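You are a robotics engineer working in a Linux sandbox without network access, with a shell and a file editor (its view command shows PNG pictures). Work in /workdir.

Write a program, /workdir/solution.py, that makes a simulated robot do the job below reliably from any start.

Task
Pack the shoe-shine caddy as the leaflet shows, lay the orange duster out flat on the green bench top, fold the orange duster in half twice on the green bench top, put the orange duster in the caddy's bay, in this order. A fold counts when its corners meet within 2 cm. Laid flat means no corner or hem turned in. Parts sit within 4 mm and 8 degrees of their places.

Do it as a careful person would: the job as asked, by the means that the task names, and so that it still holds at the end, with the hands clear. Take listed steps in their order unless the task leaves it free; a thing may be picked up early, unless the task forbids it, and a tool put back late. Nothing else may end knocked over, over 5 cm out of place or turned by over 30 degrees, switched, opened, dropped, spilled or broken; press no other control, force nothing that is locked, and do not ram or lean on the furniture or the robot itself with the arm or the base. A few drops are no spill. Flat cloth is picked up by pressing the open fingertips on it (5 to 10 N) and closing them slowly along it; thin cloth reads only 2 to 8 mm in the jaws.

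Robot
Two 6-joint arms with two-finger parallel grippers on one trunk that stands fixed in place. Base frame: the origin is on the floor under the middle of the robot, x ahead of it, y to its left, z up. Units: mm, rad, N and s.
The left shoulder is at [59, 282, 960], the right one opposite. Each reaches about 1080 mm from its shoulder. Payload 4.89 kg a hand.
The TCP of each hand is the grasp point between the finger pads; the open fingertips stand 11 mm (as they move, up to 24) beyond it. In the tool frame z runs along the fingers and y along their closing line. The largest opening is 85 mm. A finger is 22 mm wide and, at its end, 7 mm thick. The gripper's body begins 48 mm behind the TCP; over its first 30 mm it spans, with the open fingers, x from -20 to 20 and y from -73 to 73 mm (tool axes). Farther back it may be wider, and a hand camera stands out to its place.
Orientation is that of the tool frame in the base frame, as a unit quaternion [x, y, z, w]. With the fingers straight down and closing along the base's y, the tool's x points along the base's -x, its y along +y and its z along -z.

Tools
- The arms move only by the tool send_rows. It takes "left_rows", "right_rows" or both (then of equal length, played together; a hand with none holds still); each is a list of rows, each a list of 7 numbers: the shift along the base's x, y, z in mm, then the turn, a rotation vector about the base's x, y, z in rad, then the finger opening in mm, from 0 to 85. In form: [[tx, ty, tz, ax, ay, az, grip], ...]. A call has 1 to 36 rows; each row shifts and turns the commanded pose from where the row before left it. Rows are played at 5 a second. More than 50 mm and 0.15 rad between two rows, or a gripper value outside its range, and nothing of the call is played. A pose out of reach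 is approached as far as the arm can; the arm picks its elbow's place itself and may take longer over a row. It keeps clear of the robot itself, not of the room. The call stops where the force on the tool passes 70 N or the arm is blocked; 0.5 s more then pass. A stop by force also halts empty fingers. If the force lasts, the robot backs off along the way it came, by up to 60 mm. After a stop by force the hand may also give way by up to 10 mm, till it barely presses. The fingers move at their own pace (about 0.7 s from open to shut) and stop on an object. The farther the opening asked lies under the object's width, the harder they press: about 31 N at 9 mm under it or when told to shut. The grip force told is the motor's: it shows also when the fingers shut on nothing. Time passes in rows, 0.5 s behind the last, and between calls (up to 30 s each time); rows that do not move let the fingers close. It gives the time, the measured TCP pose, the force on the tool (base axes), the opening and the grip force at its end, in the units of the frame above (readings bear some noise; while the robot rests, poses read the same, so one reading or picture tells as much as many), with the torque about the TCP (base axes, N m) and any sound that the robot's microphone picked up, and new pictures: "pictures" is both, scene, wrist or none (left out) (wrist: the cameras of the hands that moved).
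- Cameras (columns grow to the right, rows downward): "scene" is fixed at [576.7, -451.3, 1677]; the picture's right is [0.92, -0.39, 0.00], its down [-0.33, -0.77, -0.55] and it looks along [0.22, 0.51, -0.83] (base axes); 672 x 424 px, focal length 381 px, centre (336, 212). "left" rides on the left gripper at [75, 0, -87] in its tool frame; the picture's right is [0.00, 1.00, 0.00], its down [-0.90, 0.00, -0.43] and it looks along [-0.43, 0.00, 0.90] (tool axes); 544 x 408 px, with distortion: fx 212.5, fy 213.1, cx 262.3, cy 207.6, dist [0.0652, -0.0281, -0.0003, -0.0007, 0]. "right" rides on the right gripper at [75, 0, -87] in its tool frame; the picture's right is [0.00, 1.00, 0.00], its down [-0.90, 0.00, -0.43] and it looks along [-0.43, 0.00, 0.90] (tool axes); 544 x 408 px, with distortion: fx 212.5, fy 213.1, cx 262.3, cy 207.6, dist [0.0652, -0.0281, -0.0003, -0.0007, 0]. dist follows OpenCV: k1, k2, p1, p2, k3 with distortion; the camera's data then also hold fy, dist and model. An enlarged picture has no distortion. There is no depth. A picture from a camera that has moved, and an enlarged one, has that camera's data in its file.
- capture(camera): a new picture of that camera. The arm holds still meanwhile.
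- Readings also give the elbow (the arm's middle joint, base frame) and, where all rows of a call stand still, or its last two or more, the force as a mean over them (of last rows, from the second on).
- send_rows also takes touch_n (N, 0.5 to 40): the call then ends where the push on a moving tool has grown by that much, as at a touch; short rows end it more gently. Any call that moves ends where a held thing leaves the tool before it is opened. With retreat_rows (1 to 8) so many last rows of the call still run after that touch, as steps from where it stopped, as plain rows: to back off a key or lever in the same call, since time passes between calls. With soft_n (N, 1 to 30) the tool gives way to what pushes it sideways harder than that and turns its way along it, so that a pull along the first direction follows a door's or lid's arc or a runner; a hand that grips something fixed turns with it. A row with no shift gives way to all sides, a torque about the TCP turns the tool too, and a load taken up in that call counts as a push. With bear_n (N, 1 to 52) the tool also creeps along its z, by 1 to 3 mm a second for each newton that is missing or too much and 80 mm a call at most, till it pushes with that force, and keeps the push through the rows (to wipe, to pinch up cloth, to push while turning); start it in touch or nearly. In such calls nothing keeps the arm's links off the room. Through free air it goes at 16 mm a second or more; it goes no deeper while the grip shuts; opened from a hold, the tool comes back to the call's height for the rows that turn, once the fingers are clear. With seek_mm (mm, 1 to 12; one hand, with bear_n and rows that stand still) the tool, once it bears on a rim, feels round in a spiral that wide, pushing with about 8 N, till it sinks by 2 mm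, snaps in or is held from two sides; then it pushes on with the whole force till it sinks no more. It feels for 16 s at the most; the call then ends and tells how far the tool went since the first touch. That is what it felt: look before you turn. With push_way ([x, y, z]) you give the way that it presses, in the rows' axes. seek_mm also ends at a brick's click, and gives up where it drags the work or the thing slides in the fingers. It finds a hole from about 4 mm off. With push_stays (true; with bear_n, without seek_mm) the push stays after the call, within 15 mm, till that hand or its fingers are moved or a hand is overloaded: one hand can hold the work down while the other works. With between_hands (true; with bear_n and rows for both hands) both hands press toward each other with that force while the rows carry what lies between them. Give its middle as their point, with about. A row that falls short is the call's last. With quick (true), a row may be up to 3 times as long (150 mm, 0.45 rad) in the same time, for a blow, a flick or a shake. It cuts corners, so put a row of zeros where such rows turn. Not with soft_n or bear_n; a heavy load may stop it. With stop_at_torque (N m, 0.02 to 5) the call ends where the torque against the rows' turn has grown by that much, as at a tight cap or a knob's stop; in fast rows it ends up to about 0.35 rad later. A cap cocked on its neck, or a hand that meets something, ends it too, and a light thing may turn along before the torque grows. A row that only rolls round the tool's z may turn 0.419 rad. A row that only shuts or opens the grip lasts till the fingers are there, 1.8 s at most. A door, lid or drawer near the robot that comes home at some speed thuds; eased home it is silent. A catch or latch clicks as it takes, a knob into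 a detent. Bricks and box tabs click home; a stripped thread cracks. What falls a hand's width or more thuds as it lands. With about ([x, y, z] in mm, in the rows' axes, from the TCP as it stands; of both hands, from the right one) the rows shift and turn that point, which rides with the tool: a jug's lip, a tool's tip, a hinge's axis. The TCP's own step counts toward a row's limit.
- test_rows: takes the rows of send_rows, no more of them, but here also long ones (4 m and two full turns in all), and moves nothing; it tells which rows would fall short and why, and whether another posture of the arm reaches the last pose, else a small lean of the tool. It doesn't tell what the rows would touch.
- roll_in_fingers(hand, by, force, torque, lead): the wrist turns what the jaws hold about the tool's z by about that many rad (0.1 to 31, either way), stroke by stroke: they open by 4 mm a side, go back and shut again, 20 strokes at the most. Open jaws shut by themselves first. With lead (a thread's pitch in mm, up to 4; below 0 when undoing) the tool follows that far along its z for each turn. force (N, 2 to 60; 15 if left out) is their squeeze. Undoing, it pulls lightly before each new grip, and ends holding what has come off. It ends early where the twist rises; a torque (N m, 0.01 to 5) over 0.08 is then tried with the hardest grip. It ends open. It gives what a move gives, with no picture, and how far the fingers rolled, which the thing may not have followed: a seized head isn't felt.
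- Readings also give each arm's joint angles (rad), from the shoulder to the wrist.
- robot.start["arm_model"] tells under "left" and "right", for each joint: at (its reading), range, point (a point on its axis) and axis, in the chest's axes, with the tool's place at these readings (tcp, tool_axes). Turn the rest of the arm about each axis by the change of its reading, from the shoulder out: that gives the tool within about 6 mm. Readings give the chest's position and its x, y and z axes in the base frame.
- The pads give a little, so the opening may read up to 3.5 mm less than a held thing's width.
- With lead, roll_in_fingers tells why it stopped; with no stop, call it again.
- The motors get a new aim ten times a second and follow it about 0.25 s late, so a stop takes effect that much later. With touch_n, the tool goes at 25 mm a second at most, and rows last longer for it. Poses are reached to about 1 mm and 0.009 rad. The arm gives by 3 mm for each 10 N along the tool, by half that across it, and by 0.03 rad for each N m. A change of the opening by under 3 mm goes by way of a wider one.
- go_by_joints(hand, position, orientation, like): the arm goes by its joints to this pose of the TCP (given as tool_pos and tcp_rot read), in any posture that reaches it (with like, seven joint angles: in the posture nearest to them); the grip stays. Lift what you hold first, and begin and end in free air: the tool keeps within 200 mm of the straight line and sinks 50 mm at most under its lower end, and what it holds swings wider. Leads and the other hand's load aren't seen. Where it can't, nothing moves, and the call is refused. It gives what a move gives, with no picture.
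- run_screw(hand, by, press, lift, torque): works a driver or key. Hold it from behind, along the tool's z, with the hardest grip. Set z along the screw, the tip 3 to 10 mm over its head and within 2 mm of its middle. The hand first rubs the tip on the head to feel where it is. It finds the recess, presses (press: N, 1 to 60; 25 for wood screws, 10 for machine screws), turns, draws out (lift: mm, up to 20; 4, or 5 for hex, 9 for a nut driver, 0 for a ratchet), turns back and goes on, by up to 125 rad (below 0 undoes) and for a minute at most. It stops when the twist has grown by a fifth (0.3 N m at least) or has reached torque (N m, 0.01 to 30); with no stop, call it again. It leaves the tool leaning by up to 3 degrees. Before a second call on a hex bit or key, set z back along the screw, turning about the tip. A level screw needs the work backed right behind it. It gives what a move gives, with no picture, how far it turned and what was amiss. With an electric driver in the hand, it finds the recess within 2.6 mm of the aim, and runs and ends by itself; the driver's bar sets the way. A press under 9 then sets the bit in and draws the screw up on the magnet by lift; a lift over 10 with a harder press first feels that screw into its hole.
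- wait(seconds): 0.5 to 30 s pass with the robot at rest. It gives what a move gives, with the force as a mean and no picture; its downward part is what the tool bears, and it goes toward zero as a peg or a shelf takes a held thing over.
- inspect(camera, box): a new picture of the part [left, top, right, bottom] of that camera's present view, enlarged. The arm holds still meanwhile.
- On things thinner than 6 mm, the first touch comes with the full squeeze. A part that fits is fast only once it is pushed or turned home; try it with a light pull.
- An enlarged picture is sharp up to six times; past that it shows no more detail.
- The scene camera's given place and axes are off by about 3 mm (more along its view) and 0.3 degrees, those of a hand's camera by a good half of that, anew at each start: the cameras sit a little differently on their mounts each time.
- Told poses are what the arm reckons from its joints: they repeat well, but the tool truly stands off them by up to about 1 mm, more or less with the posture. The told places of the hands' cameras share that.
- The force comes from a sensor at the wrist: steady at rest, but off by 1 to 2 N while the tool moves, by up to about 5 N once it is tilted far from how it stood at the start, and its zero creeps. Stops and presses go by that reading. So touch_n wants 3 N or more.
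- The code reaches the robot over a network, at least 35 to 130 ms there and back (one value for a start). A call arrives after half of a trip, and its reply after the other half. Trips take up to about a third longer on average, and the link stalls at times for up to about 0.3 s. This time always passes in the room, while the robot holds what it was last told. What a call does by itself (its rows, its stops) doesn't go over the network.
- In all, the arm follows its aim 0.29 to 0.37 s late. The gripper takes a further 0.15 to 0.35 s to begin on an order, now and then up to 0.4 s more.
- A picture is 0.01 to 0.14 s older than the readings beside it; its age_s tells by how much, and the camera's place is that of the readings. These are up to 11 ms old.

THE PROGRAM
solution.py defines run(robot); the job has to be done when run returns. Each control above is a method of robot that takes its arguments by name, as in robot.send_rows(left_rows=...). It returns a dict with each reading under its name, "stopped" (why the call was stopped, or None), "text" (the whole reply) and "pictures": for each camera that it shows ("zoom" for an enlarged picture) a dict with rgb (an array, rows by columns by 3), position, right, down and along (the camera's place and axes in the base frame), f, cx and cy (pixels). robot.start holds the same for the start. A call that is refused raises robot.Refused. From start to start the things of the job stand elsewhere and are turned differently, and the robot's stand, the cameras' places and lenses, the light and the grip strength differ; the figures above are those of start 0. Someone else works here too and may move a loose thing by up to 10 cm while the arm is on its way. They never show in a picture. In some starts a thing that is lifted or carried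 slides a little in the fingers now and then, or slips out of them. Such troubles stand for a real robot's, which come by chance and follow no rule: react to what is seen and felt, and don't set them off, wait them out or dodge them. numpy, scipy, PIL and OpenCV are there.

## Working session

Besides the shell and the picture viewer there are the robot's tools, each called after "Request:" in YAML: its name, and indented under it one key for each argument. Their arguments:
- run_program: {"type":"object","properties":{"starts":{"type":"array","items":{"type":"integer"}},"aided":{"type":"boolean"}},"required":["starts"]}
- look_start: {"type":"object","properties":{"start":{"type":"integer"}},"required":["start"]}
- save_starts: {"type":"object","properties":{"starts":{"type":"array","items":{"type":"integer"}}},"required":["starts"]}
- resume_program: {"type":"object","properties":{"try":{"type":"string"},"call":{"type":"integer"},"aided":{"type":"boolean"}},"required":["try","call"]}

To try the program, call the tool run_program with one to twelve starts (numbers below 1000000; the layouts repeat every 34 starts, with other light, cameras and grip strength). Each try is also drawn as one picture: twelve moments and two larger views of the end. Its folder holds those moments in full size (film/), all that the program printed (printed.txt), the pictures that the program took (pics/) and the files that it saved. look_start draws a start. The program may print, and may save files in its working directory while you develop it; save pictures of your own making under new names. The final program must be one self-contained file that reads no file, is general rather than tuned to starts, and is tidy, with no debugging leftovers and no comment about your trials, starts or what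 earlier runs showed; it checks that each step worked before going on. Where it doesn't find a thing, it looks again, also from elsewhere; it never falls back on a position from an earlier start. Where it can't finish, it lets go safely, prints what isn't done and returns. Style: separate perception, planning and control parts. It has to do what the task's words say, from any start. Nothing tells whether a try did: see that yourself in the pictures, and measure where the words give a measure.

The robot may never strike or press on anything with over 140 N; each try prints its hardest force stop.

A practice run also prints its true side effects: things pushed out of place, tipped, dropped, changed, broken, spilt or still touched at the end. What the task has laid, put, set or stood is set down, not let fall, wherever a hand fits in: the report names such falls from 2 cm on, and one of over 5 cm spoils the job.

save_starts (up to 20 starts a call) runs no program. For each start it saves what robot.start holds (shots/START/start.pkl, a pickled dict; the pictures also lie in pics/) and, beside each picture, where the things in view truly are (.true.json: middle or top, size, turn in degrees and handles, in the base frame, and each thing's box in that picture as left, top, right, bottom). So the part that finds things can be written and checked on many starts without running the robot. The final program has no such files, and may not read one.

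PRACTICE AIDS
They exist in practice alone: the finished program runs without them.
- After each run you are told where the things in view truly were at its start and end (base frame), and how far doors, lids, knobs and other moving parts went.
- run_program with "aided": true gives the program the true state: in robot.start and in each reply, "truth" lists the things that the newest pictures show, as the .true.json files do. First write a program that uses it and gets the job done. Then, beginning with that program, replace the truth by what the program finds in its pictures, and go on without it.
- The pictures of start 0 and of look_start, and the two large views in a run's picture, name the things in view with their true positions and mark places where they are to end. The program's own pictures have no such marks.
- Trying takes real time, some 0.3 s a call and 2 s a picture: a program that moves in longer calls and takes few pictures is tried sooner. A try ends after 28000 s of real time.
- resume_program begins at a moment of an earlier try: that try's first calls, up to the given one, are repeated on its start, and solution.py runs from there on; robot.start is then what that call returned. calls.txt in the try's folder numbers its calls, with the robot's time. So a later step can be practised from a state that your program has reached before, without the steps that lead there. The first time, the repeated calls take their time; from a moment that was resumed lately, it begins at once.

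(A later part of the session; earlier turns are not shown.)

```bash
cd /workdir && cat src/g_control.py src/h_work.py src/i_pack.py
```

```text
# ======================================================================================
# Control
# ======================================================================================

class Trouble(Exception):
    """A step that did not go as planned."""


class Hands:
    """Moves the two hands along straight lines between poses and keeps their readings."""

    ROWS_A_CALL = 36

    def __init__(self, robot):
        self.robot = robot
        self.reading = robot.start
        self.arms = {hand: Arm(robot.start, hand) for hand in HANDS}
        self.mounts = {}
        self.opening = {hand: 0.0 if self.squeeze(hand) > 5 else min(self.width(hand), 85.0)
                        for hand in HANDS}

    def pose(self, hand):
        return self.arms[hand].pose_from(self.reading, hand)

    def width(self, hand):
        return self.reading[hand + "_gripper_width"]

    def squeeze(self, hand):
        return self.reading[hand + "_gripper_force"]

    def force(self, hand):
        return np.array(self.reading.get(hand + "_mean force", self.reading[hand + "_force"]))

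    def send(self, rows, **options):
        """Play rows given by hand; tells why the robot stopped, or None."""
        count = len(next(iter(rows.values())))
        for first in range(0, count, self.ROWS_A_CALL):
            part = {hand + "_rows": np.round(some[first:first + self.ROWS_A_CALL], 4).tolist()
                    for hand, some in rows.items()}
            self.reading = self.robot.send_rows(**part, **options)
            for hand in rows:
                self.opening[hand] = part[hand + "_rows"][-1][6]
            if self.reading["stopped"]:
                return self.reading["stopped"]
        return None

    def rows_along(self, paths, opening, step, rest):
        """Rows that take each hand through its poses, all hands in step."""
        poses = {hand: [self.pose(hand)] for hand in paths}
        for goals in zip(*paths.values()):
            legs = {hand: (poses[hand][-1], goal) for hand, goal in zip(paths, goals)}
            count = max(max(np.linalg.norm(b.pos - a.pos) / step, a.turn_to(b) / 0.14)
                        for a, b in legs.values())
            count = max(1, int(np.ceil(count)))
            for hand, (a, b) in legs.items():
                poses[hand] += [a.toward(b, (i + 1) / count) for i in range(count)]
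        rows = {}
        for hand, line in poses.items():
            grip = opening.get(hand, self.opening[hand])
            line = line + [line[-1]] * rest
            rows[hand] = np.array([[*(b.pos - a.pos), *Rotation.from_matrix(b.rot @ a.rot.T).as_rotvec(), grip]
                                   for a, b in zip(line, line[1:])])
        return rows

    def move(self, paths, opening=None, step=48.0, rest=0, **options):
        """Go through the poses given by hand; tells why the robot stopped, or None."""
        return self.send(self.rows_along(paths, opening or {}, step, rest), **options)

    def work_jaws(self, openings, **options):
        """Go through the openings given by hand, standing still."""
        return self.send({hand: np.array([[0, 0, 0, 0, 0, 0, w] for w in widths], float)
                          for hand, widths in openings.items()}, **options)

    def sight(self, hand, box=None):
        """What a hand's camera shows, all of it or a box enlarged."""
        if box is None:
            picture = self.robot.capture(camera=hand)["pictures"][hand]
        else:
            picture = self.robot.inspect(camera=hand, box=[int(v) for v in box])["pictures"]["zoom"]
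        sight = Sight(picture, self.mounts.get(hand, np.eye(4)))
        for piece in finger_pieces(self.width(hand)):
            sight.cover(sight.hidden, out_of(self.pose(hand).frame, piece.corners))
        return sight

    def close_up(self, hand, points):
        """An enlarged sight that takes in these points."""
        lens = self.robot.start["pictures"][hand]
        start = self.arms[hand].pose_from(self.robot.start, hand)
        view = View(lens)
        pixels = view.project(out_of(start.frame, into(self.pose(hand).frame, points)))
        low, high = np.clip([pixels.min(0), pixels.max(0)], 0, view.size)
        size = view.size * np.clip(((high - low) / view.size).max(), 0.2, 1.0)
        corner = np.clip((low + high - size) / 2, 0, view.size - size)
        return self.sight(hand, [*corner, *(corner + size)])


class Workplace:
    """Leads the hands round the things on the bench and keeps the scene up to date."""

    FREE_OF_FINGERS = (100, 0, 425, 243)

    def __init__(self, robot):
        self.hands = Hands(robot)
        self.arms = self.hands.arms
        self.scene = Scene([Part(kind, colour) for kind in LEAFLET_ORDER for colour in kind.colours])

    def obstacles(self, hand, but=None):
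        return self.scene.obstacles(but) + robot_obstacles(self.arms[hand])

    def follow(self, paths, **options):
        """Go through poses in free air."""
        stop = self.hands.move(paths, **options)
        if stop or any(np.linalg.norm(self.hands.pose(hand).pos - way[-1].pos) > 8 for hand, way in paths.items()):
            raise Trouble(stop or "a hand fell short of its goal")

    def lead(self, hand, goal, opening, obstacles):
        arm, start = self.arms[hand], self.hands.pose(hand)
        if np.linalg.norm(start.pos - goal.pos) < 3 and start.turn_to(goal) < 0.03:
            return
        way = plan_way(arm, start, goal, max(opening, self.hands.width(hand)), obstacles)
        if way is None:
            raise Trouble(f"no clear way for the {hand} hand")
        self.follow({hand: way}, opening={hand: opening}, rest=1)

    def park(self, hand):
        self.lead(hand, parked_pose(self.arms[hand]), 85.0, self.scene.obstacles())

    def travel(self, hand, goal, opening=85.0):
        """Take an empty hand to a pose, the other one out of its way."""
        self.park(other(hand))
        self.lead(hand, goal, opening, self.obstacles(hand))

    def rise(self, hand, by):
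        """Draw a hand straight up, and toward its shoulder where it could not reach otherwise."""
        arm, pose = self.arms[hand], self.hands.pose(hand)
        inward = at(unit((arm.base - pose.pos)[:2]), 0)
        ways = [[pose.moved(30 * UP), pose.moved(by * UP + back * inward)] for back in (0, 15, -15, 40)]
        self.hands.move({hand: next((way for way in ways if arm.reaches(way[-1])), ways[0][:1])}, step=25)

    def go_to_look(self, hand, target, distance, turn=0.0):
        """Bring a hand's camera over a point; tells whether the arm can do that."""
        arm = self.arms[hand]
        pose = plan_look(arm, at(target, BENCH_Z), distance, self.obstacles(hand), turn)
        if pose is not None:
            self.travel(hand, wound(arm, pose))
        return pose is not None

    def look(self, hand, target, distance, turn=0.0):
        """Sights from over a point: one, or none where the arm can't get there."""
        return [self.hands.sight(hand, self.FREE_OF_FINGERS)] if self.go_to_look(hand, target, distance, turn) else []

    def nearer_hand(self, xy):
        return min(HANDS, key=lambda hand: np.linalg.norm(self.arms[hand].base[:2] - xy[:2]) + 120 * (hand == "left"))

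    def get_bearings(self):
        """Find the caddy, the bench and the leaflet from high above."""
        scene, sights = self.scene, []
        targets = [(520, -100), (720, -150), (420, -200), (600, 100), (650, -400), (850, 0)]
        while targets and scene.caddy is None:
            if self.go_to_look("right", targets.pop(0), 560, turn=-0.4):
                sights.append(self.hands.sight("right"))
                caddy, found = find_caddy(sights[-1]) or (None, 0.0)
                if found > 0.8:
                    scene.caddy = caddy
        if scene.caddy is None:
            raise Trouble("the caddy is not to be seen")
        for spot in ((-190, -300, 0), (170, 0, 0)):
            if self.go_to_look("right", out_of(scene.caddy, spot), 520, turn=-0.3):
                sights.append(self.hands.sight("right"))
        scene.bench = find_bench(sights)
        scene.leaflet = min(filter(None, (find_leaflet(sight, scene) for sight in sights)),
                            key=lambda pieces: pieces[0][1].half_width, default=[])

    def calibrate(self, hand):
        """Learn how a hand's camera sits by looking at the caddy from several sides."""
        if hand in self.hands.mounts:
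            return
        target = out_of(self.scene.caddy, (60, 0, 0))
        for _ in range(2):
            sights = [sight for distance, turn in ((260, -1.9), (400, 0.0), (260, 1.4))
                      for sight in self.look(hand, target, distance, turn)]
            mount, caddy, found = fit_mount(sights, self.scene.caddy)
            if len(sights) > 1 and found > 0.6:
                self.hands.mounts[hand], self.scene.caddy = mount, caddy
                return
            self.refind_caddy(hand)
        raise Trouble(f"the {hand} camera can't make out the caddy")

    def refind_caddy(self, hand):
        for distance, turn in ((480, 0.0), (560, 0.8)):
            if self.go_to_look(hand, out_of(self.scene.caddy, (-60, 0, 0)), distance, turn):
                caddy, found = find_caddy(self.hands.sight(hand)) or (None, 0.0)
                if found > 0.65:
                    self.scene.caddy = caddy
                    return
        raise Trouble("the caddy is lost from sight")

    def check_parts(self, sight):
        """Forget the places of loose parts that the sight shows not to be there."""
        for part in self.scene.loose:
            shown = None if part.frame is None else top_shown(sight, part.kind, part.colour, part.frame)
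            if shown is not None and shown < 0.55:
                part.frame = None

    def survey(self):
        """Search the bench for the loose parts whose place is not known, beside the caddy first."""
        scene, sights = self.scene, []
        rounds = [[(-110, -260), (-110, -430), (70, -430), (220, -370), (90, -240)],
                  [(0, -330), (-100, 0), (120, 0), (300, -250), (-100, 260), (150, 260)]]
        for spots in rounds:
            for spot in spots:
                target = out_of(scene.caddy, at(spot, 0))
                hand = "right" if spot[1] <= 0 else "left"
                self.calibrate(hand)
                sights += self.look(hand, target, 400)
            for sight in sights:
                self.check_parts(sight)
            find_parts(sights, scene)
            if all(part.frame is not None for part in scene.loose):
                return


# ======================================================================================
# The job: packing the caddy
# ======================================================================================

class Packer:
    """Seats the parts in the leaflet's order."""

    TRIES = 7

    def __init__(self, place):
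        self.place, self.hands, self.scene = place, place.hands, place.scene

    def pack(self):
        place, scene = self.place, self.scene
        read_dots(place.look("right", out_of(scene.caddy, (100, 0, 0)), 330), scene)
        for kind in LEAFLET_ORDER:
            while parts := [part for part in scene.loose if part.kind is kind]:
                self.pack_part(choose_next(place.arms, scene, parts))

    def pack_part(self, part):
        for _ in range(self.TRIES):
            try:
                self.make_trip(part)
            except Trouble as trouble:
                print(f"{part.name}: {trouble}; looking again")
                self.let_go()
            if part.packed:
                return
        raise Trouble(f"the {part.name} is not in its place")

    def let_go(self):
        for hand in HANDS:
            if self.hands.pose(hand).pos[2] < BENCH_Z + 140:
                self.place.rise(hand, 90)

    def locate(self, part):
        """Make sure where the part and its neighbours stand."""
        if part.frame is not None:
            hand = self.place.nearer_hand(part.frame[:2, 3])
            self.place.calibrate(hand)
            for sight in self.place.look(hand, part.frame[:2, 3], 340):
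                self.place.check_parts(sight)
        if any(loose.frame is None for loose in self.scene.loose):
            self.place.survey()
        if part.frame is None:
            raise Trouble("not to be seen")

    def make_trip(self, part):
        self.locate(part)
        trip = TransferPlanner(self.place.arms, self.scene, part).plan()
        if trip is None:
            raise Trouble("no way to move it")
        self.place.calibrate(trip.pick.grasp.hand)
        self.take(part, trip.pick)
        self.carry(part, trip)
        if trip.seats:
            self.seat(part, trip.put)
        else:
            self.set_down(part, trip.put)

    def take(self, part, stand):
        hands, hand, kind = self.hands, stand.grasp.hand, part.kind
        arm = self.place.arms[hand]
        self.place.travel(hand, hover(arm, stand.pose), stand.opening)
        sight = hands.close_up(hand, out_of(part.frame, kind.foot.corners * 1.3))
        frame, found = fit_part([sight], kind, part.frame)
        note("pick", part, frame, found, stand)
        if (top_shown(sight, kind, part.colour, frame) or 0) < 0.55 or found < 0.35:
            part.frame = None
            raise Trouble("it is not where it was")
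        part.frame = frame
        pose = stand.grasp.pose(frame, stand.pose.yaw + wrap(yaw_of(frame) - yaw_of(stand.frame)))
        self.place.follow({hand: [pose.at_height(hands.pose(hand).pos[2] - 10)]})
        if hands.move({hand: [pose]}, step=8, touch_n=6):
            raise Trouble("the fingers met something on the way down")
        self.settle(hand, pose)
        hands.work_jaws({hand: [0, 0]})
        note("gripped", part, hand)
        if not -4.5 < hands.width(hand) - stand.grasp.width < 2.0:
            hands.work_jaws({hand: [stand.opening] * 2})
            part.frame = None
            raise Trouble("the jaws did not close on it")

    def settle(self, hand, pose):
        for _ in range(2):
            if np.linalg.norm(self.hands.pose(hand).pos - pose.pos) > 0.35:
                self.hands.move({hand: [pose]}, rest=1)

    def carry(self, part, trip):
        grasp, hand = trip.pick.grasp, trip.pick.grasp.hand
        arm = self.place.arms[hand]
        start = hover(arm, self.hands.pose(hand)) or self.hands.pose(hand).moved(30 * UP)
        way = plan_carry(arm, start, hover(arm, trip.put.pose), grasp.width,
                         self.place.obstacles(hand, but=part), load_points(grasp.hold, part.kind))
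        if way is None:
            self.hands.work_jaws({hand: [trip.pick.opening] * 2})
            raise Trouble("no clear way to carry it")
        part.frame = None
        self.place.follow({hand: [start, *way]}, step=30, rest=1)

    def aim(self, part, stand, frame):
        """The pose that brings the part, as it now sits in the jaws, to a frame."""
        hands, grasp, hand = self.hands, stand.grasp, stand.grasp.hand
        pose = hands.pose(hand)
        sight = hands.close_up(hand, out_of(pose.frame @ grasp.hold, part.kind.foot.corners * 1.3))
        hold, found = fit_held(sight, part.kind, pose, grasp.hold)
        note("held", part, hold, found, stand)
        goal = tipped(grasp.pose(frame, stand.pose.yaw + wrap(yaw_of(frame) - yaw_of(stand.frame))), frame, stand.tip)
        return goal

    def set_down(self, part, stand):
        hand = stand.grasp.hand
        goal = self.aim(part, stand, stand.frame)
        self.hands.move({hand: [goal.moved(12 * UP)]}, step=20)
        self.hands.move({hand: [goal.moved(-4 * UP)]}, step=3, touch_n=4)
        self.release(stand)
        part.frame = stand.frame

    def release(self, stand):
        hand = stand.grasp.hand
        self.hands.work_jaws({hand: [stand.opening] * 2})
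        self.place.rise(hand, 70)

    def seat(self, part, stand):
        hands, hand, scene = self.hands, stand.grasp.hand, self.scene
        sight = hands.sight(hand, (62, 0, 462, 300))
        sight.cover(sight.hidden, out_of(hands.pose(hand).frame @ stand.grasp.hold, part.kind.foot.corners))
        for frame, piece in scene.things():
            if frame is not scene.caddy and piece.rounding:
                sight.cover(sight.hidden, out_of(frame, piece.corners))
        caddy, found = fit_caddy([sight], scene.caddy)
        note("caddy", part, caddy, found)
        if found > 0.5:
            scene.caddy = caddy
        goal = self.aim(part, stand, scene.seat(part))
        above = goal.moved((CADDY_TOP - CADDY_FLOOR + 5) * UP)
        self.place.follow({hand: [above.at_height(hands.pose(hand).pos[2]), above]}, step=20, rest=1)
        self.settle(hand, above)
        stop = hands.move({hand: [goal.moved(-2 * UP * (not stand.tip))]}, step=2, touch_n=5)
        note("down", part, hand, goal, stop)
        if hands.pose(hand).pos[2] - goal.pos[2] > 3:
            hands.work_jaws({hand: [0, 0, 0]}, bear_n=8, seek_mm=4, push_way=[0, 0, -1])
            note("seek", part, hand, goal, None)
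        self.release(stand)
        part.packed = True
        note("left", part)
```

```bash
cd /workdir && for f in exp/dev.py exp/cl.py exp/pk.py exp/e5.py tmp/dv.py tmp/common.py tmp/pl1.py tmp/p3.py tmp/p4.py tmp/p5.py tmp/p6.py tmp/mont.py tmp/vz.py tmp/lint.py; do echo "#### $f"; cat $f; done
```

```text
#### exp/dev.py

# ---------------- dev helpers ----------------
import time, pickle
class Spy:
    """wraps the robot: logs calls, keeps truth and pictures"""
    def __init__(s,robot,verbose=True):
        s._r=robot; s.start=robot.start; s.Refused=robot.Refused; s.n=0; s.t0=time.time(); s.log=[]; s.verbose=verbose
        s.truth={t['name']:t for t in robot.start.get('truth',[])}; s.last=robot.start
    def __getattr__(s,name):
        f=getattr(s._r,name)
        def call(**k):
            r=f(**k); s.n+=1
            if 'left_tool_pos' in r: s.last=r
            s.truth.update({t['name']:t for t in r.get('truth',[])})
            for c,p in (r.get('pictures') or {}).items(): s.log.append((s.n,c,p,r.get('truth')))
            known=('left_','right_','clock','chest','left joints allow','right joints allow')
            extra=[l for l in r['text'].split('\n') if not l.startswith(known) and 'of its own' not in l and l.strip()]
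            extra=[l for l in extra if 'changed by as much' not in l]
            if extra and s.verbose and name not in('capture','inspect'): print('      call',s.n,name,'|'.join(extra)[:230])
            return r
        return call
    def save(s): pickle.dump(s.log,open('log.pkl','wb'))
    def show(s,tag,*hs):
        l=s.last; print(f"[{s.n} t={l['clock']} real={time.time()-s.t0:.0f}]",tag,*[f"{h[0].upper()} {l[h+'_tool_pos']} F{l[h+'_force']} w{l[h+'_gripper_width']} gf{l[h+'_gripper_force']}" for h in hs])
    def duster(s,quiet=False):
        d=s.truth.get('orange duster')
        if d and not quiet:
            C=np.array(d['own_corners']); print('     duster own',C.astype(int).tolist(),'sides',np.linalg.norm(C-np.roll(C,-1,0),axis=1).astype(int).tolist(),'top',d['top_z'],'open',d['lies_open'])
        return d
_logf=open('dev.txt','a',buffering=1)
import builtins
def print(*a,**k): builtins.print(*a,**k,file=_logf)
#### exp/cl.py
import os
START=int(os.getcwd().split('start')[-1]); VAR=START//34
def P(x,y,z,yaw=0,lean=(0,0)): return Pose(np.array([x,y,z],float),yaw,np.array(lean,float))
def reach(H,h,pose,way=None):
    a=H.arms[h]
    for t in np.arange(0,1.2,0.04):
        w=unit((pose.pos-a.base)[:2])
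        if way is not None: w=way*np.sign(way@w)
        p=replace(pose,lean=w*t)
        if a.reaches(p): return p
    print('UNREACHABLE',h,pose); return pose
def bench(R):
    b=np.array(R.truth['green bench top']['top']); return b[0]-355,b[1]
def look(H,h,c,z=1060):
    H.move({h:[reach(H,h,P(c[0]+10,c[1],z))]},opening={h:85}); v=H.enlarged(h,[100,0,425,240]); H.robot.duster()
    x0,by=bench(H.robot); g=Grid([x0,by+14],[x0+480,by+520],1.0); im=v.sample(v.rgb,g.points(742))
    m=(orangeness(im)>0.03)&(im[...,2]<0.6*im[...,0]); m=ndimage.binary_opening(ndimage.binary_fill_holes(m))
    o=trace_outline(m,g); print('     area',int(np.sqrt(cv2.contourArea(o.astype(np.float32)))),'rect',np.round(cv2.minAreaRect(o.astype(np.float32))[1]))
    return find_corners(o)
def touch(H,h,zmax=772):
    for i in range(3):
        H.move({h:[H.pose(h).at_height(750)]},touch_n=4,step=10)
        if H.pose(h).pos[2]<zmax: break
def pinch(H,hs,w,force=7,n=3):
    for h in hs: touch(H,h)
    H.work_jaws({h:[w,*np.linspace(w,8,n+1)[1:]] for h in hs},bear_n=force); H.robot.show('bear',*hs)
    H.work_jaws({h:[0,0] for h in hs}); H.robot.show('pinched',*hs)
def ny(a,ref=0): return ref+wrap(a-ref,np.pi)
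def match(cs,p): return min(cs,key=lambda k:np.linalg.norm(k.tip-np.array(p[:2])))
#### exp/pk.py
SPY=PLACE=None
np.set_printoptions(precision=1,suppress=True,linewidth=200)
def note(tag,part=None,*a):
    R=SPY; t=R.truth.get(part.name) if part else None; head=f"[{R.n} {R.last['clock']}] {tag} {part.name if part else ''}"
    if tag=='pick':
        fr,found,st=a; g=st.grasp
        print(head,f"{g.hand} pitch {g.pitch} grip {g.grip} yaw {st.pose.yaw:.2f} open {st.opening} found {found:.2f} moved",fr[:2,3]-part.frame[:2,3],'err',fr[:2,3]-t['centre'][:2] if t else None, '' if part.kind.round or not t else f"{np.degrees(wrap(yaw_of(fr)-np.radians(t['yaw']),np.pi)):.1f}")
    elif tag=='gripped': print(head,R.last[a[0]+'_gripper_width'],R.last[a[0]+'_gripper_force'],R.last[a[0]+'_force'])
    elif tag=='held':
        hold,found,st=a; g=st.grasp; pose=PLACE.hands.pose(g.hand); nom=pose.frame@g.hold; now=pose.frame@hold
        mid=np.array([0,0,part.kind.cap.high/2+.25])
        print(head,f'found {found:.2f} yaw {pose.yaw:.2f} tip {st.tip:.2f} foot shift',now[:3,3]-nom[:3,3],f'tilt {np.degrees(np.arccos(min(1,now[:3,2]@nom[:3,2]))):.1f}','true',(t['centre']-out_of(nom,mid),t['tilt']) if t else None)
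        R.extra.append((R.n,part.name,pose.frame,g.hold,PLACE.hands.mounts[g.hand],PLACE.hands.width(g.hand),t))
    elif tag=='caddy': print(head,f'found {a[1]:.2f} moved',a[0][:2,3]-PLACE.scene.caddy[:2,3],f'yaw {np.degrees(yaw_of(a[0])):.2f}')
    elif tag in('down','seek'): print(head,PLACE.hands.pose(a[0]).pos-a[1].pos,R.last[a[0]+'_force'],(a[2] or '')[:30])
    else: print(head,*a)
def run(robot):
    global SPY,PLACE
    SPY=R=Spy(robot); PLACE=place=Workplace(R); R.extra=[]; sc=place.scene
    try:
        place.get_bearings(); x0,by=bench(R)
        print('bench err',sc.bench-[x0,by-695],'caddy err',sc.caddy[:2,3]-[x0+220,by-110],'leaflet',[(f[:2,3],round(np.degrees(yaw_of(f)),1),p.half_width) for f,p in sc.leaflet[1:]],R.truth.get('leaflet',{}).get('centre'))
        place.calibrate('right'); print('mount',place.hands.mounts['right'][:3,3],'caddy err',sc.caddy[:2,3]-[x0+220,by-110])
        Packer(place).pack()
    except Trouble as e: print('GAVE UP',e)
    finally:
        pickle.dump(R.extra,open('extra.pkl','wb')); R.save(); print('real',time.time()-R.t0)
#### exp/e5.py
VARS=[('P',13,22,36,0),('P',13,18,36,0),('P',13,10,44,0),('P',13,16,24,0),('P',13,22,36,1),('D',15,15,28,1),('E',22,13,36,1),('P',8,18,28,1)]
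def spread(H,kr,kl,sense):
    """sense -1: drag toward the robot"""
    R=H.robot; kind,a,c,w,rel=VARS[VAR]; x0,by=bench(R)
    G={};turn={}
    for h,k in (('right',kr),('left',kl)):
        # anticlockwise outline: near edge runs from left to right
        e,n=(k.after,k.before) if (h=='left')==(sense<0) else (k.before,k.after)
        sg=np.sign(cross2(e,n)); mid=unit(e+n); e,n=turn2(-sg*np.pi/4)@mid,turn2(sg*np.pi/4)@mid
        close={'P':n,'E':e,'D':left_of(mid)}[kind]
        turn[h]=wrap(angle_of([-sense,0])-angle_of(n))
        yaw=angle_of(close)-np.pi/2
        pan=0.55 if h=='right' else 0.0
        yaw=ny(yaw,pan-turn[h]/2)
        if kind=='P': yaw=(np.pi/2 if h=='right' else -np.pi/2)-turn[h]
        G[h]=reach(H,h,P(*(k.tip+a*e+c*n),778,yaw),heading(yaw))
    H.move({h:[g.at_height(880),g] for h,g in G.items()},opening={'left':w,'right':w})
    pinch(H,HANDS,w)
    if min(H.width(h) for h in HANDS)<0.8: print('FAILED pinch'); return False
    yr=by+60; yl=yr+270-2*a-22
    def go(pts,yl,**k):
        H.move({h:[reach(H,h,P(x,yr if h=='right' else yl,z,G[h].yaw+turn[h])) for x,z in pts] for h in HANDS},**k)
    xs=x0+290 if sense<0 else x0+40
    go([(xs,1030)],yl,rest=2); R.show('up',*HANDS)
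    for i in range(6):
        if abs(H.force('left')[1]-H.force('right')[1])>3: break
        yl+=6; go([(xs,1030)],yl,rest=2); R.show('stretch',*HANDS)
    H.picture('scene'); R.duster()
    go([(xs,995),(xs+sense*80,900),(xs+sense*170,815),(xs+sense*235,772)],yl-3,step=35); R.show('laid',*HANDS)
    if rel:
        for h in HANDS: touch(H,h)
        H.work_jaws({h:[w/3,w*2/3,w,w] for h in HANDS},bear_n=3)
    else: H.work_jaws({h:[20,30,30] for h in HANDS})
    H.move({h:[reach(H,h,H.pose(h).at_height(850))] for h in HANDS}); H.move({'right':[P(550,-100,1000,0.8)]})
    return True
def run(robot):
    R=Spy(robot); H=Hands(R); d=R.duster(); C=np.array(d['own_corners']); x0,by=bench(R); print(VARS[VAR])
    try:
        cs=look(H,'left',d['centre'])
        if not spread(H,match(cs,C[2]),match(cs,C[3]),-1): return
        cs=look(H,'left',[x0+180,by+180]); C=np.array(R.duster(1)['own_corners'])
        if not spread(H,match(cs,C[1]),match(cs,C[0]),1): return
        cs=look(H,'left',[x0+160,by+180])
    finally: R.save()
#### tmp/dv.py
from common import *
import time
exec(load_src('a','b','c','d','e'))
np.set_printoptions(precision=2,suppress=True,linewidth=200)
CAM=np.array([[0,-.9,-.43,75],[1,0,0,0],[0,-.43,.9,-87],[0,0,0,1]])
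def load(run): return pickle.load(open(f'/workdir/runs/{run}/log.pkl','rb'))
def sight(p,M=np.eye(4),w=85):
    v=Sight(p,M); tool=Sight(p).frame@np.linalg.inv(CAM)
    for piece in finger_pieces(w): v.cover(v.hidden,out_of(tool,piece.corners))
    return v
def draw(v,fr,pieces,rims=(),step=2,im=None,col=(255,0,255)):
    if im is None: im=(255*(v.rgb/255.)**0.7).astype(np.uint8)
    pts,_=outline_points(v,fr,pieces,rims)
    for q in v.project(out_of(fr,pts))[::step]: cv2.circle(im,tuple(np.round(q).astype(int)),1,col,-1)
    return im
#### tmp/common.py
import glob,pickle,json,os,sys
def load_src(*names):
    return ''.join(open(f).read() for f in sorted(glob.glob('/workdir/src/*.py')) if not names or os.path.basename(f)[0] in names)
def truth(i):
    T={}
    for c in ('scene','left','right'):
        for t in json.load(open(f'/workdir/shots/{i}/pics/000_{c}.true.json'))['things']: T[t['name']]=t
    return T
def start(i): return pickle.load(open(f'/workdir/shots/{i}/start.pkl','rb'))
def sheet(ims,cols,out='/workdir/tmp/a.png'):
    import numpy as np,cv2
    H=max(i.shape[0] for i in ims);W=max(i.shape[1] for i in ims)
    rows=(len(ims)+cols-1)//cols
    M=np.zeros((rows*H,cols*W,3),np.uint8)
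    for k,i in enumerate(ims): M[k//cols*H:k//cols*H+i.shape[0],k%cols*W:k%cols*W+i.shape[1]]=i if i.ndim==3 else i[...,None]
    cv2.imwrite(out,M[:,:,::-1])
#### tmp/pl1.py
from common import *
import time
exec(load_src('a','b','c','d','e'))
np.set_printoptions(precision=2,suppress=True,linewidth=200)
def true_scene(i):
    T={}
    for j in (i,i+34):
        T.update(truth(j))
    b=np.array(T['green bench top']['top'][:2]); sc=Scene([Part(k,c) for k in LEAFLET_ORDER for c in k.colours])
    sc.bench=b-BENCH_SIZE/2; sc.caddy=frame_at([b[0]-135,b[1]-110,740])
    for p in sc.parts:
        p.hole=p.kind.holes[p.kind.colours.index(p.colour)]
        t=T.get(p.name)
        if t: p.frame=frame_at([*t['centre'][:2],740],np.radians(t['yaw']))
    if 'leaflet' in T:
        t=T['leaflet']; fr=frame_at([*t['centre'][:2],740],np.radians(t['yaw']+90))@frame_at([-96,0,0])
    else: fr=frame_at([b[0]+105,b[1]-60,740])
    sc.leaflet=[(fr @ frame_at(turn=(0, LEAFLET_SLOPE, 0)), Prism.box((0, 90), (-213, 213), (0, 305))),(fr, Prism.box((95, 200), (-213,213), (0, 170)))]
    return sc
if __name__=='__main__':
  for i in map(int,sys.argv[1:]):
    sc=true_scene(i); s=start(i); arms={h:Arm(s,h) for h in HANDS}; out=[]; t0=time.time()
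    while sc.loose:
        p=choose_next(arms,sc,[q for q in sc.loose if q.kind is sc.loose[0].kind])
        o=p.colour[:3]+p.kind.name[-3:]
        if p.frame is None: p.packed=True; out.append(o+'?'); continue
        for leg in range(3):
            tr=TransferPlanner(arms,sc,p).plan()
            if tr is None: o+=' FAIL'; break
            g=tr.pick.grasp; o+=f" {g.hand[0].upper()}{g.pitch:+.1f}/{tr.pick.cost:.0f}+{tr.put.cost:.0f}"+(f" tip{tr.put.tip:.2f}" if tr.put.tip else "")
            if tr.seats: break
            p.frame=tr.put.frame
        p.packed=True; out.append(o)
    print(i,(sc.bench+BENCH_SIZE/2).astype(int),f'{time.time()-t0:.0f}s',' | '.join(out),flush=True)
#### tmp/p3.py
from common import *
import time
exec(load_src('a','b','c','d'))
np.set_printoptions(precision=1,suppress=True,linewidth=200)
ims=[]
for f in sys.argv[1:]:
  for n,c,p,t in pickle.load(open(f+'/log.pkl','rb')):
    if c=='zoom': continue
    v=Sight(p); tool=v.frame@np.linalg.inv(np.array([[0,-.9,-.43,75],[1,0,0,0],[0,-.43,.9,-87],[0,0,0,1]]))
    for piece in finger_pieces(85): v.cover(v.hidden,out_of(tool,piece.corners))
    t0=time.time(); r=find_caddy(v); im=v.rgb.copy(); im[v.hidden>0]//=2; im[v.hidden>0,2]+=60
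    if r:
        print(f[-8:],n,r[0][:2,3],round(np.degrees(yaw_of(r[0])),1),round(r[1],2),round(time.time()-t0,1))
        pts,_=outline_points(v,r[0],(HOLE_BLOCK,BAY_BLOCK),hole_rims())
        for q in v.project(out_of(r[0],pts))[::2]: cv2.circle(im,tuple(np.round(q).astype(int)),1,(255,0,255),-1)
    else: print(f[-8:],n,None)
    ims.append(im)
sheet(ims[:6],3)
for f in sys.argv[1:]:
    S=[]
    for n,c,p,t in pickle.load(open(f+'/log.pkl','rb')):
        v=Sight(p); tool=v.frame@np.linalg.inv(np.array([[0,-.9,-.43,75],[1,0,0,0],[0,-.43,.9,-87],[0,0,0,1]]))
        for piece in finger_pieces(85): v.cover(v.hidden,out_of(tool,piece.corners))
        S.append(v)
    sc=Scene([]); sc.bench=find_bench(S[:3]); print(sc.bench+BENCH_SIZE/2,[[(f[:2,3],round(np.degrees(yaw_of(f)),1),round(p.half_width)) for f,p in find_leaflet(v,sc)[1:]] for v in S])
#### tmp/p4.py
exec(open('dv.py').read())
for run,c in (('014_start4',[595,-10]),('014_start0',[845,90])):
    L=load(run); Z=[p for n,cam,p,t in L if cam=='zoom'][:4]; S=[sight(p) for p in Z]; c0=frame_at([*c,740])
    for v in S:
        fr,f=fit_caddy([v],c0,(6,4,2.5,1.5)); 
        val,f2=fit_outlines([v],lambda x,_:frame_at([0,0,x[3]])@nudged(c0,*x[:3]),(8,8,.05,8),(HOLE_BLOCK,BAY_BLOCK),hole_rims(),(6,4,2.5,1.5))
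        print(v.origin.round(),v.axes[2],fr[:2,3]-c,round(f,2),val*[1,1,57,1],round(f2,2))
    M,cd,f=fit_mount(S[:3],c0); print(M[:3,3],Rotation.from_matrix(M[:3,:3]).as_rotvec()*57.3,cd[:2,3]-c,f)
    if c[0]==595: sheet([draw(sight(p,M),cd,(HOLE_BLOCK,BAY_BLOCK),hole_rims()) for p in Z[:3]],3)
#### tmp/p5.py
exec(open('dv.py').read())
for run,c in (('014_start4',[595,-10]),('011_start4',[595,-10]),('014_start0',[845,90])):
    L=load(run); Z=[p for n,cam,p,t in L if cam=='zoom'][:4 if run[:3]=='014' else 7]; S=[sight(p) for p in Z]; c0=frame_at([*c,740])
    print(run,Z[0]['along'].tolist(),Z[0]['position'].tolist(),Z[0]['f'],Z[0].get('age_s'))
    for v in S:
        ff=lambda x,_:np.linalg.inv(frame_at(v.origin+x[:3],turn=x[3:])@frame_at(-v.origin))@c0
        val,f2=fit_outlines([v],ff,(8,8,8,.03,.03,.03),(HOLE_BLOCK,BAY_BLOCK),hole_rims(),(6,4,2.5,1.5,1.5))
        print(v.origin.round(),v.axes[2],'world',val[:3],val[3:]*57.3,'cam',v.axes@val[:3],v.axes@val[3:]*57.3,round(f2,2))
#### tmp/p6.py
exec(open('dv.py').read())
ims=[]
for run,k,by in (('013_start4',2,100),('013_start0',2,200)):
    v=sight(load(run)[k][2]); g=Grid([-300,-1100],[900,-200],2.2); im=v.sample(v.rgb,g.points(0))
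    for y in (by-695,by-795): cv2.line(im,(int(g.cell([0,y])[1]),0),(int(g.cell([0,y])[1]),600),(255,0,0),1)
    ims.append(im[:408])
L={n:p for n,c,p,t in load('014_start4')}
for n,name,T,hold,M,w,t in pickle.load(open('../runs/014_start4/extra.pkl','rb')):
    v=sight(L[n],M,w); kind=[k for k in LEAFLET_ORDER if k.name in name][0]
    im=draw(v,T@hold,kind.pieces)
    for vv,col in ((v,(255,255,0)),(Sight(L[n]),(0,255,255))):
        for s in (-1,1):
            q=vv.project(out_of(T,[[11,s*w/2,fingertip(w)-37],[11,s*w/2,fingertip(w)],[11,s*(w/2+7),fingertip(w)],[11,s*(w/2+7),fingertip(w)-37]])); cv2.polylines(im,[np.round(q).astype(np.int32)],True,col,1)
    ims.append(im)
sheet(ims,3)
#### tmp/mont.py
import sys,cv2,numpy as np
# mont.py out cols scale files...
out,cols,sc=sys.argv[1],int(sys.argv[2]),float(sys.argv[3])
ims=[]
for f in sys.argv[4:]:
    im=cv2.imread(f)
    if im is None: continue
    im=cv2.resize(im,None,fx=sc,fy=sc,interpolation=cv2.INTER_AREA if sc<1 else cv2.INTER_CUBIC)
    cv2.putText(im,f.split('/')[-1][:-4],(4,14),0,0.5,(0,255,255),1)
    ims.append(im)
H=max(i.shape[0] for i in ims);W=max(i.shape[1] for i in ims)
rows=(len(ims)+cols-1)//cols
M=np.zeros((rows*H,cols*W,3),np.uint8)
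for k,i in enumerate(ims): M[k//cols*H:k//cols*H+i.shape[0],k%cols*W:k%cols*W+i.shape[1]]=i
cv2.imwrite(out,M)
#### tmp/vz.py
# vz.py size cols runs... : top views of the zoom pictures of these runs
from common import *
exec(load_src('a','b'))
ims=[];size=int(sys.argv[1]);cols=int(sys.argv[2])
for f in sys.argv[3:]:
  if not os.path.exists(f+'/log.pkl'): continue
  row=[]
  for n,cam,p,tr in pickle.load(open(f+'/log.pkl','rb')):
    if cam!='zoom' or p['along'][2]>-0.6: continue
    d=[t for t in tr if t['name']=='orange duster']
    if not d: continue
    d=d[0];c=np.array(d['centre'])
    g=Grid(c[:2]-200,c[:2]+200,1.0); v=View(p); im=v.sample(v.rgb,g.points(742))
    for k,p in enumerate(d['own_corners']):
        q=g.cell(v.on_plane(v.project(p),742))[::-1].astype(int); cv2.circle(im,tuple(q),5,(0,0,255),2)
    im=cv2.resize(im,(size,size),interpolation=cv2.INTER_AREA)
    cv2.putText(im,f"{f.split('start')[-1]}:{n} {d['lies_open']} h{d['top_z']-740:.0f}",(3,12),0,0.4,(255,255,255),1)
    row.append(im)
  row=row[int(os.environ.get('SKIP',0)):]
  per=int(os.environ.get('PER',0))
  if per: row=(row+[np.zeros((size,size,3),np.uint8)]*per)[:per]
  ims+=row
sheet(ims,cols)
#### tmp/lint.py
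import symtable,sys,builtins,ast
src=open(sys.argv[1]).read(); top=symtable.symtable(src,'f','exec')
known={s.get_name() for s in top.get_symbols() if s.is_assigned() or s.is_imported() or s.is_namespace()}|set(dir(builtins))
used=set();bad=0
def walk(t):
    global bad
    for s in t.get_symbols():
        if s.is_referenced() and (s.is_global() or t is top):
            used.add(s.get_name())
            if s.get_name() not in known: print('UNDEFINED',s.get_name(),'in',t.get_name()); bad=1
    for c in t.get_children(): walk(c)
walk(top)
tree=ast.parse(src)
names=[n.name for n in tree.body if isinstance(n,(ast.FunctionDef,ast.ClassDef))]
dup={n for n in names if names.count(n)>1}
if dup: print('DUPLICATE',dup)
if '-u' in sys.argv:
    print('unused',sorted(known-used-set(dir(builtins))-{'run'}))
    attrs={n.attr for n in ast.walk(tree) if isinstance(n,ast.Attribute)}
    print('unused methods',[f.name for c in tree.body if isinstance(c,ast.ClassDef) for f in c.body if isinstance(f,ast.FunctionDef) and f.name not in attrs and not f.name.startswith('__')])
sys.exit(bad)
```

View /workdir/start0/pics/000_scene.png

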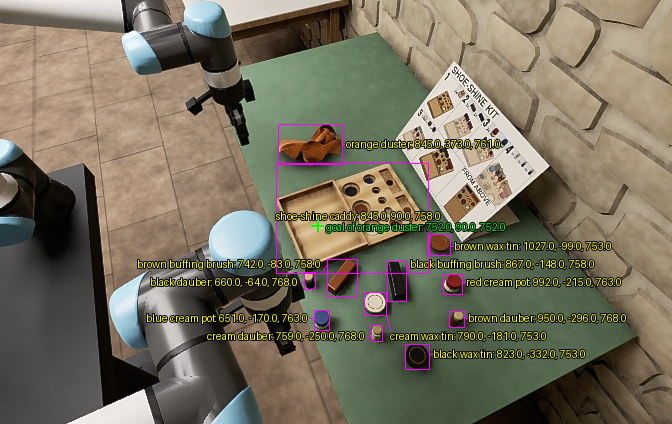

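```bash
cd /workdir && grep -v "stops so far" runs/014_start4/dev.txt | cut -c1-260 | head -70; echo; grep -v "stops so far" runs/014_start0/dev.txt | cut -c1-260| head -20; cat runs/014_start0/calls.txt | cut -c1-150 | head -40
```

```text
bench err [-3. -1.] caddy err [ 0.8 -0.6] leaflet [(array([836.5,  53. ]), np.float64(4.9), np.float64(216.632289923232))] [926.0, 59.0, 873.0]
mount [ 1.4 -1.4  0.6] caddy err [-2.6 -0.6]
[47 94.3] pick black buffing brush right pitch 0.0 grip 14 yaw 0.06 open 52.0 found 0.78 moved [-0.3 -1.4] err [-3.3 -1.1] -0.0
[52 102.6] gripped black buffing brush 30.1 31.9 [0.4, -0.3, 1.0]
[54 107.7] caddy black buffing brush found 0.89 moved [-2.1 -0.1] yaw 0.01
[55 107.7] held black buffing brush found 0.89 yaw 1.57 tip 0.00 foot shift [-0.6  3.9 -0.5] tilt 8.0 true (array([0.6, 3.7, 0.6]), 1)
[57 111.5] down black buffing brush [ 0.1 -0.2 10.3] [0.3, 0.0, -0.6] stopped in row 6 (right hand):
      call 58 send_rows the right tool went since the first touch: [-0.5, -2.2, -10.5]|stopped in row 3 (right hand): it sank and bears again, or is held from two sides; the commanded pose is now the measured one
[58 120.8] seek black buffing brush [-0.1 -2.3 -1.6] [0.6, -0.7, 0.0] 
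[60 124.0] left black buffing brush
[88 166.9] pick brown buffing brush right pitch 0.0 grip 14 yaw 0.62 open 52.0 found 0.80 moved [-1.1 -2. ] err [-2.2 -1.3] -0.7
[93 174.8] gripped brown buffing brush 30.1 31.5 [0.1, -0.2, -0.4]
[95 179.6] caddy brown buffing brush found 0.73 moved [0.1 0.1] yaw -0.01
[96 179.6] held brown buffing brush found 0.95 yaw 1.56 tip 0.00 foot shift [-0.6  2.2 -0.8] tilt 7.1 true (array([ 0.4,  2.2, -0. ]), 0)
[98 183.2] down brown buffing brush [ 0.3  0.1 10.7] [0.4, -0.9, 0.3] stopped in row 5 (right hand):
      call 99 send_rows the right tool went since the first touch: [0.5, -0.8, -5.5]|stopped in row 3 (right hand): it sank and bears again, or is held from two sides; the commanded pose is now the measured one
[99 186.3] seek brown buffing brush [ 1.1 -1.2  4.3] [0.0, 0.0, 0.5] 
[101 189.3] left brown buffing brush
[129 236.8] pick blue cream pot right pitch 0.0 grip 22 yaw 0.00 open 58.0 found 0.77 moved [-0.7  0.3] err [-2.2 -0.6] 
[134 244.6] gripped blue cream pot 35.6 32.2 [0.6, -0.3, 0.0]
[136 249.8] caddy blue cream pot found 0.98 moved [ 0.2 -0.4] yaw 0.07
[137 249.8] held blue cream pot found 0.90 yaw -0.00 tip 0.00 foot shift [ 1.7 -0.5  1.2] tilt 6.2 true (array([ 3.2, -0.1, -0.3]), 0)
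[141 255.6] down blue cream pot [-0.2 -0.   9.1] [0.0, -0.1, -1.3] stopped in row 6 (right hand):
      call 142 send_rows the right tool went since the first touch: [-2.3, -1.2, -0.1]
[142 273.5] seek blue cream pot [-2.4 -0.8 -0.2] [-1.8, 1.3, 7.8] 
[144 277.3] left blue cream pot
[172 320.0] pick red cream pot right pitch 0.0 grip 22 yaw 0.26 open 58.0 found 0.79 moved [-0.5 -0.4] err [-2.2 -1.3] 
[177 327.9] gripped red cream pot 36.4 31.2 [-0.3, 0.4, 0.0]
[179 333.1] caddy red cream pot found 0.97 moved [-0.1 -1.3] yaw 0.03
[180 333.1] held red cream pot found 0.76 yaw 0.26 tip 0.00 foot shift [ 6.4  1.3 -0.3] tilt 12.3 true (array([ 2.5,  0. , -0.3]), 0)
[184 339.7] down red cream pot [-0.3  1.   0.5] [-0.6, -0.3, 4.0] 
[186 343.1] left red cream pot
[214 394.7] pick black dauber right pitch 0.0 grip 42 yaw 2.09 open 41.4 found 0.89 moved [ 0.1 -0.5] err [-1.9  0.2] 
[219 402.6] gripped black dauber 21.6 31.5 [0.4, -0.8, 0.7]
black dauber: the jaws did not close on it; looking again
[247 450.0] pick black dauber right pitch 0.0 grip 42 yaw 2.09 open 41.4 found 0.89 moved [-0.3 -0.5] err [-2.1  0.3] 
[252 458.0] gripped black dauber 21.6 31.9 [0.2, -0.7, 0.9]
black dauber: the jaws did not close on it; looking again
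[280 506.5] pick black dauber right pitch 0.0 grip 42 yaw 2.09 open 41.4 found 0.89 moved [ 0.1 -0.5] err [-1.   0.2] 
[285 514.3] gripped black dauber 21.6 31.4 [0.2, -0.5, 0.2]
black dauber: the jaws did not close on it; looking again
[313 560.6] pick black dauber right pitch 0.0 grip 42 yaw -1.05 open 41.4 found 0.89 moved [-0.2 -0.9] err [-0.8 -0.4] 
[316 566.3] gripped black dauber 21.6 31.9 [-0.2, 0.4, 0.6]
black dauber: the jaws did not close on it; looking again
[344 616.9] pick black dauber right pitch 0.0 grip 42 yaw 2.09 open 41.4 found 0.89 moved [-0.3 -0.4] err [-1.2  0.4] 
[349 625.0] gripped black dauber 21.6 31.3 [0.2, -0.3, 0.6]
black dauber: the jaws did not close on it; looking again
[377 670.1] pick black dauber right pitch 0.0 grip 42 yaw -1.31 open 41.4 found 0.88 moved [ 0.5 -0.6] err [-1.8 -1.2] 
[382 678.1] gripped black dauber 21.6 31.8 [0.6, 0.5, 0.3]
black dauber: the jaws did not close on it; looking again
[410 724.8] pick black dauber right pitch 0.0 grip 42 yaw 2.09 open 41.4 found 0.88 moved [ 0.6 -0.5] err [-1.7 -0.8] 
[415 732.7] gripped black dauber 21.6 31.7 [0.2, -0.1, 1.2]
black dauber: the jaws did not close on it; looking again
GAVE UP the black dauber is not in its place
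real 691.950071811676

bench err [-5. -9.] caddy err [ 1.9 -0.5] leaflet [(array([1110. ,   95.5]), np.float64(-2.2), np.float64(217.68745795114503))] None
mount [0.6 0.2 5.8] caddy err [0.6 0.5]
black buffing brush: stopped in row 10 (right hand): the arm was blocked; the commanded pose is now the measured one; looking again
black buffing brush: stopped in row 10 (right hand): the arm was blocked; the commanded pose is now the measured one; looking again
black buffing brush: stopped in row 10 (right hand): the arm was blocked; the commanded pose is now the measured one; looking again
black buffing brush: stopped in row 10 (right hand): the arm was blocked (forearm on something outside); the commanded pose is now the measured one; looking again
black buffing brush: stopped in row 2 (right hand): the arm was blocked; the commanded pose is now the measured one; looking again
black buffing brush: stopped in row 10 (right hand): the arm was blocked; the commanded pose is now the measured one; looking again
black buffing brush: stopped in row 10 (right hand): the arm was blocked; the commanded pose is now the measured one; looking again
GAVE UP the black buffing brush is not in its place
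real 190.85131692886353
1 2.3 s send_rows
2 4.2 s send_rows
3 4.3 s capture
4 6.8 s send_rows
5 6.8 s capture
6 9.0 s send_rows
7 9.1 s capture
8 12.7 s send_rows
9 12.8 s inspect
10 16.5 s send_rows
11 16.6 s inspect
12 19.8 s send_rows
13 19.9 s inspect
14 23.2 s send_rows
15 23.3 s inspect
16 27.4 s send_rows
17 27.4 s inspect
18 29.2 s send_rows
19 29.3 s inspect
20 30.8 s send_rows
21 30.9 s inspect
22 32.4 s send_rows
23 32.5 s inspect
24 34.2 s send_rows
25 34.3 s inspect
26 44.4 s send_rows
27 44.5 s inspect
28 47.0 s send_rows
29 47.1 s inspect
30 48.7 s send_rows
31 48.8 s inspect
32 50.9 s send_rows
33 51.0 s inspect
34 53.4 s send_rows
35 56.5 s send_rows
36 56.5 s inspect
37 59.0 s send_rows
38 59.1 s inspect
39 60.9 s send_rows
40 61.0 s inspect
```

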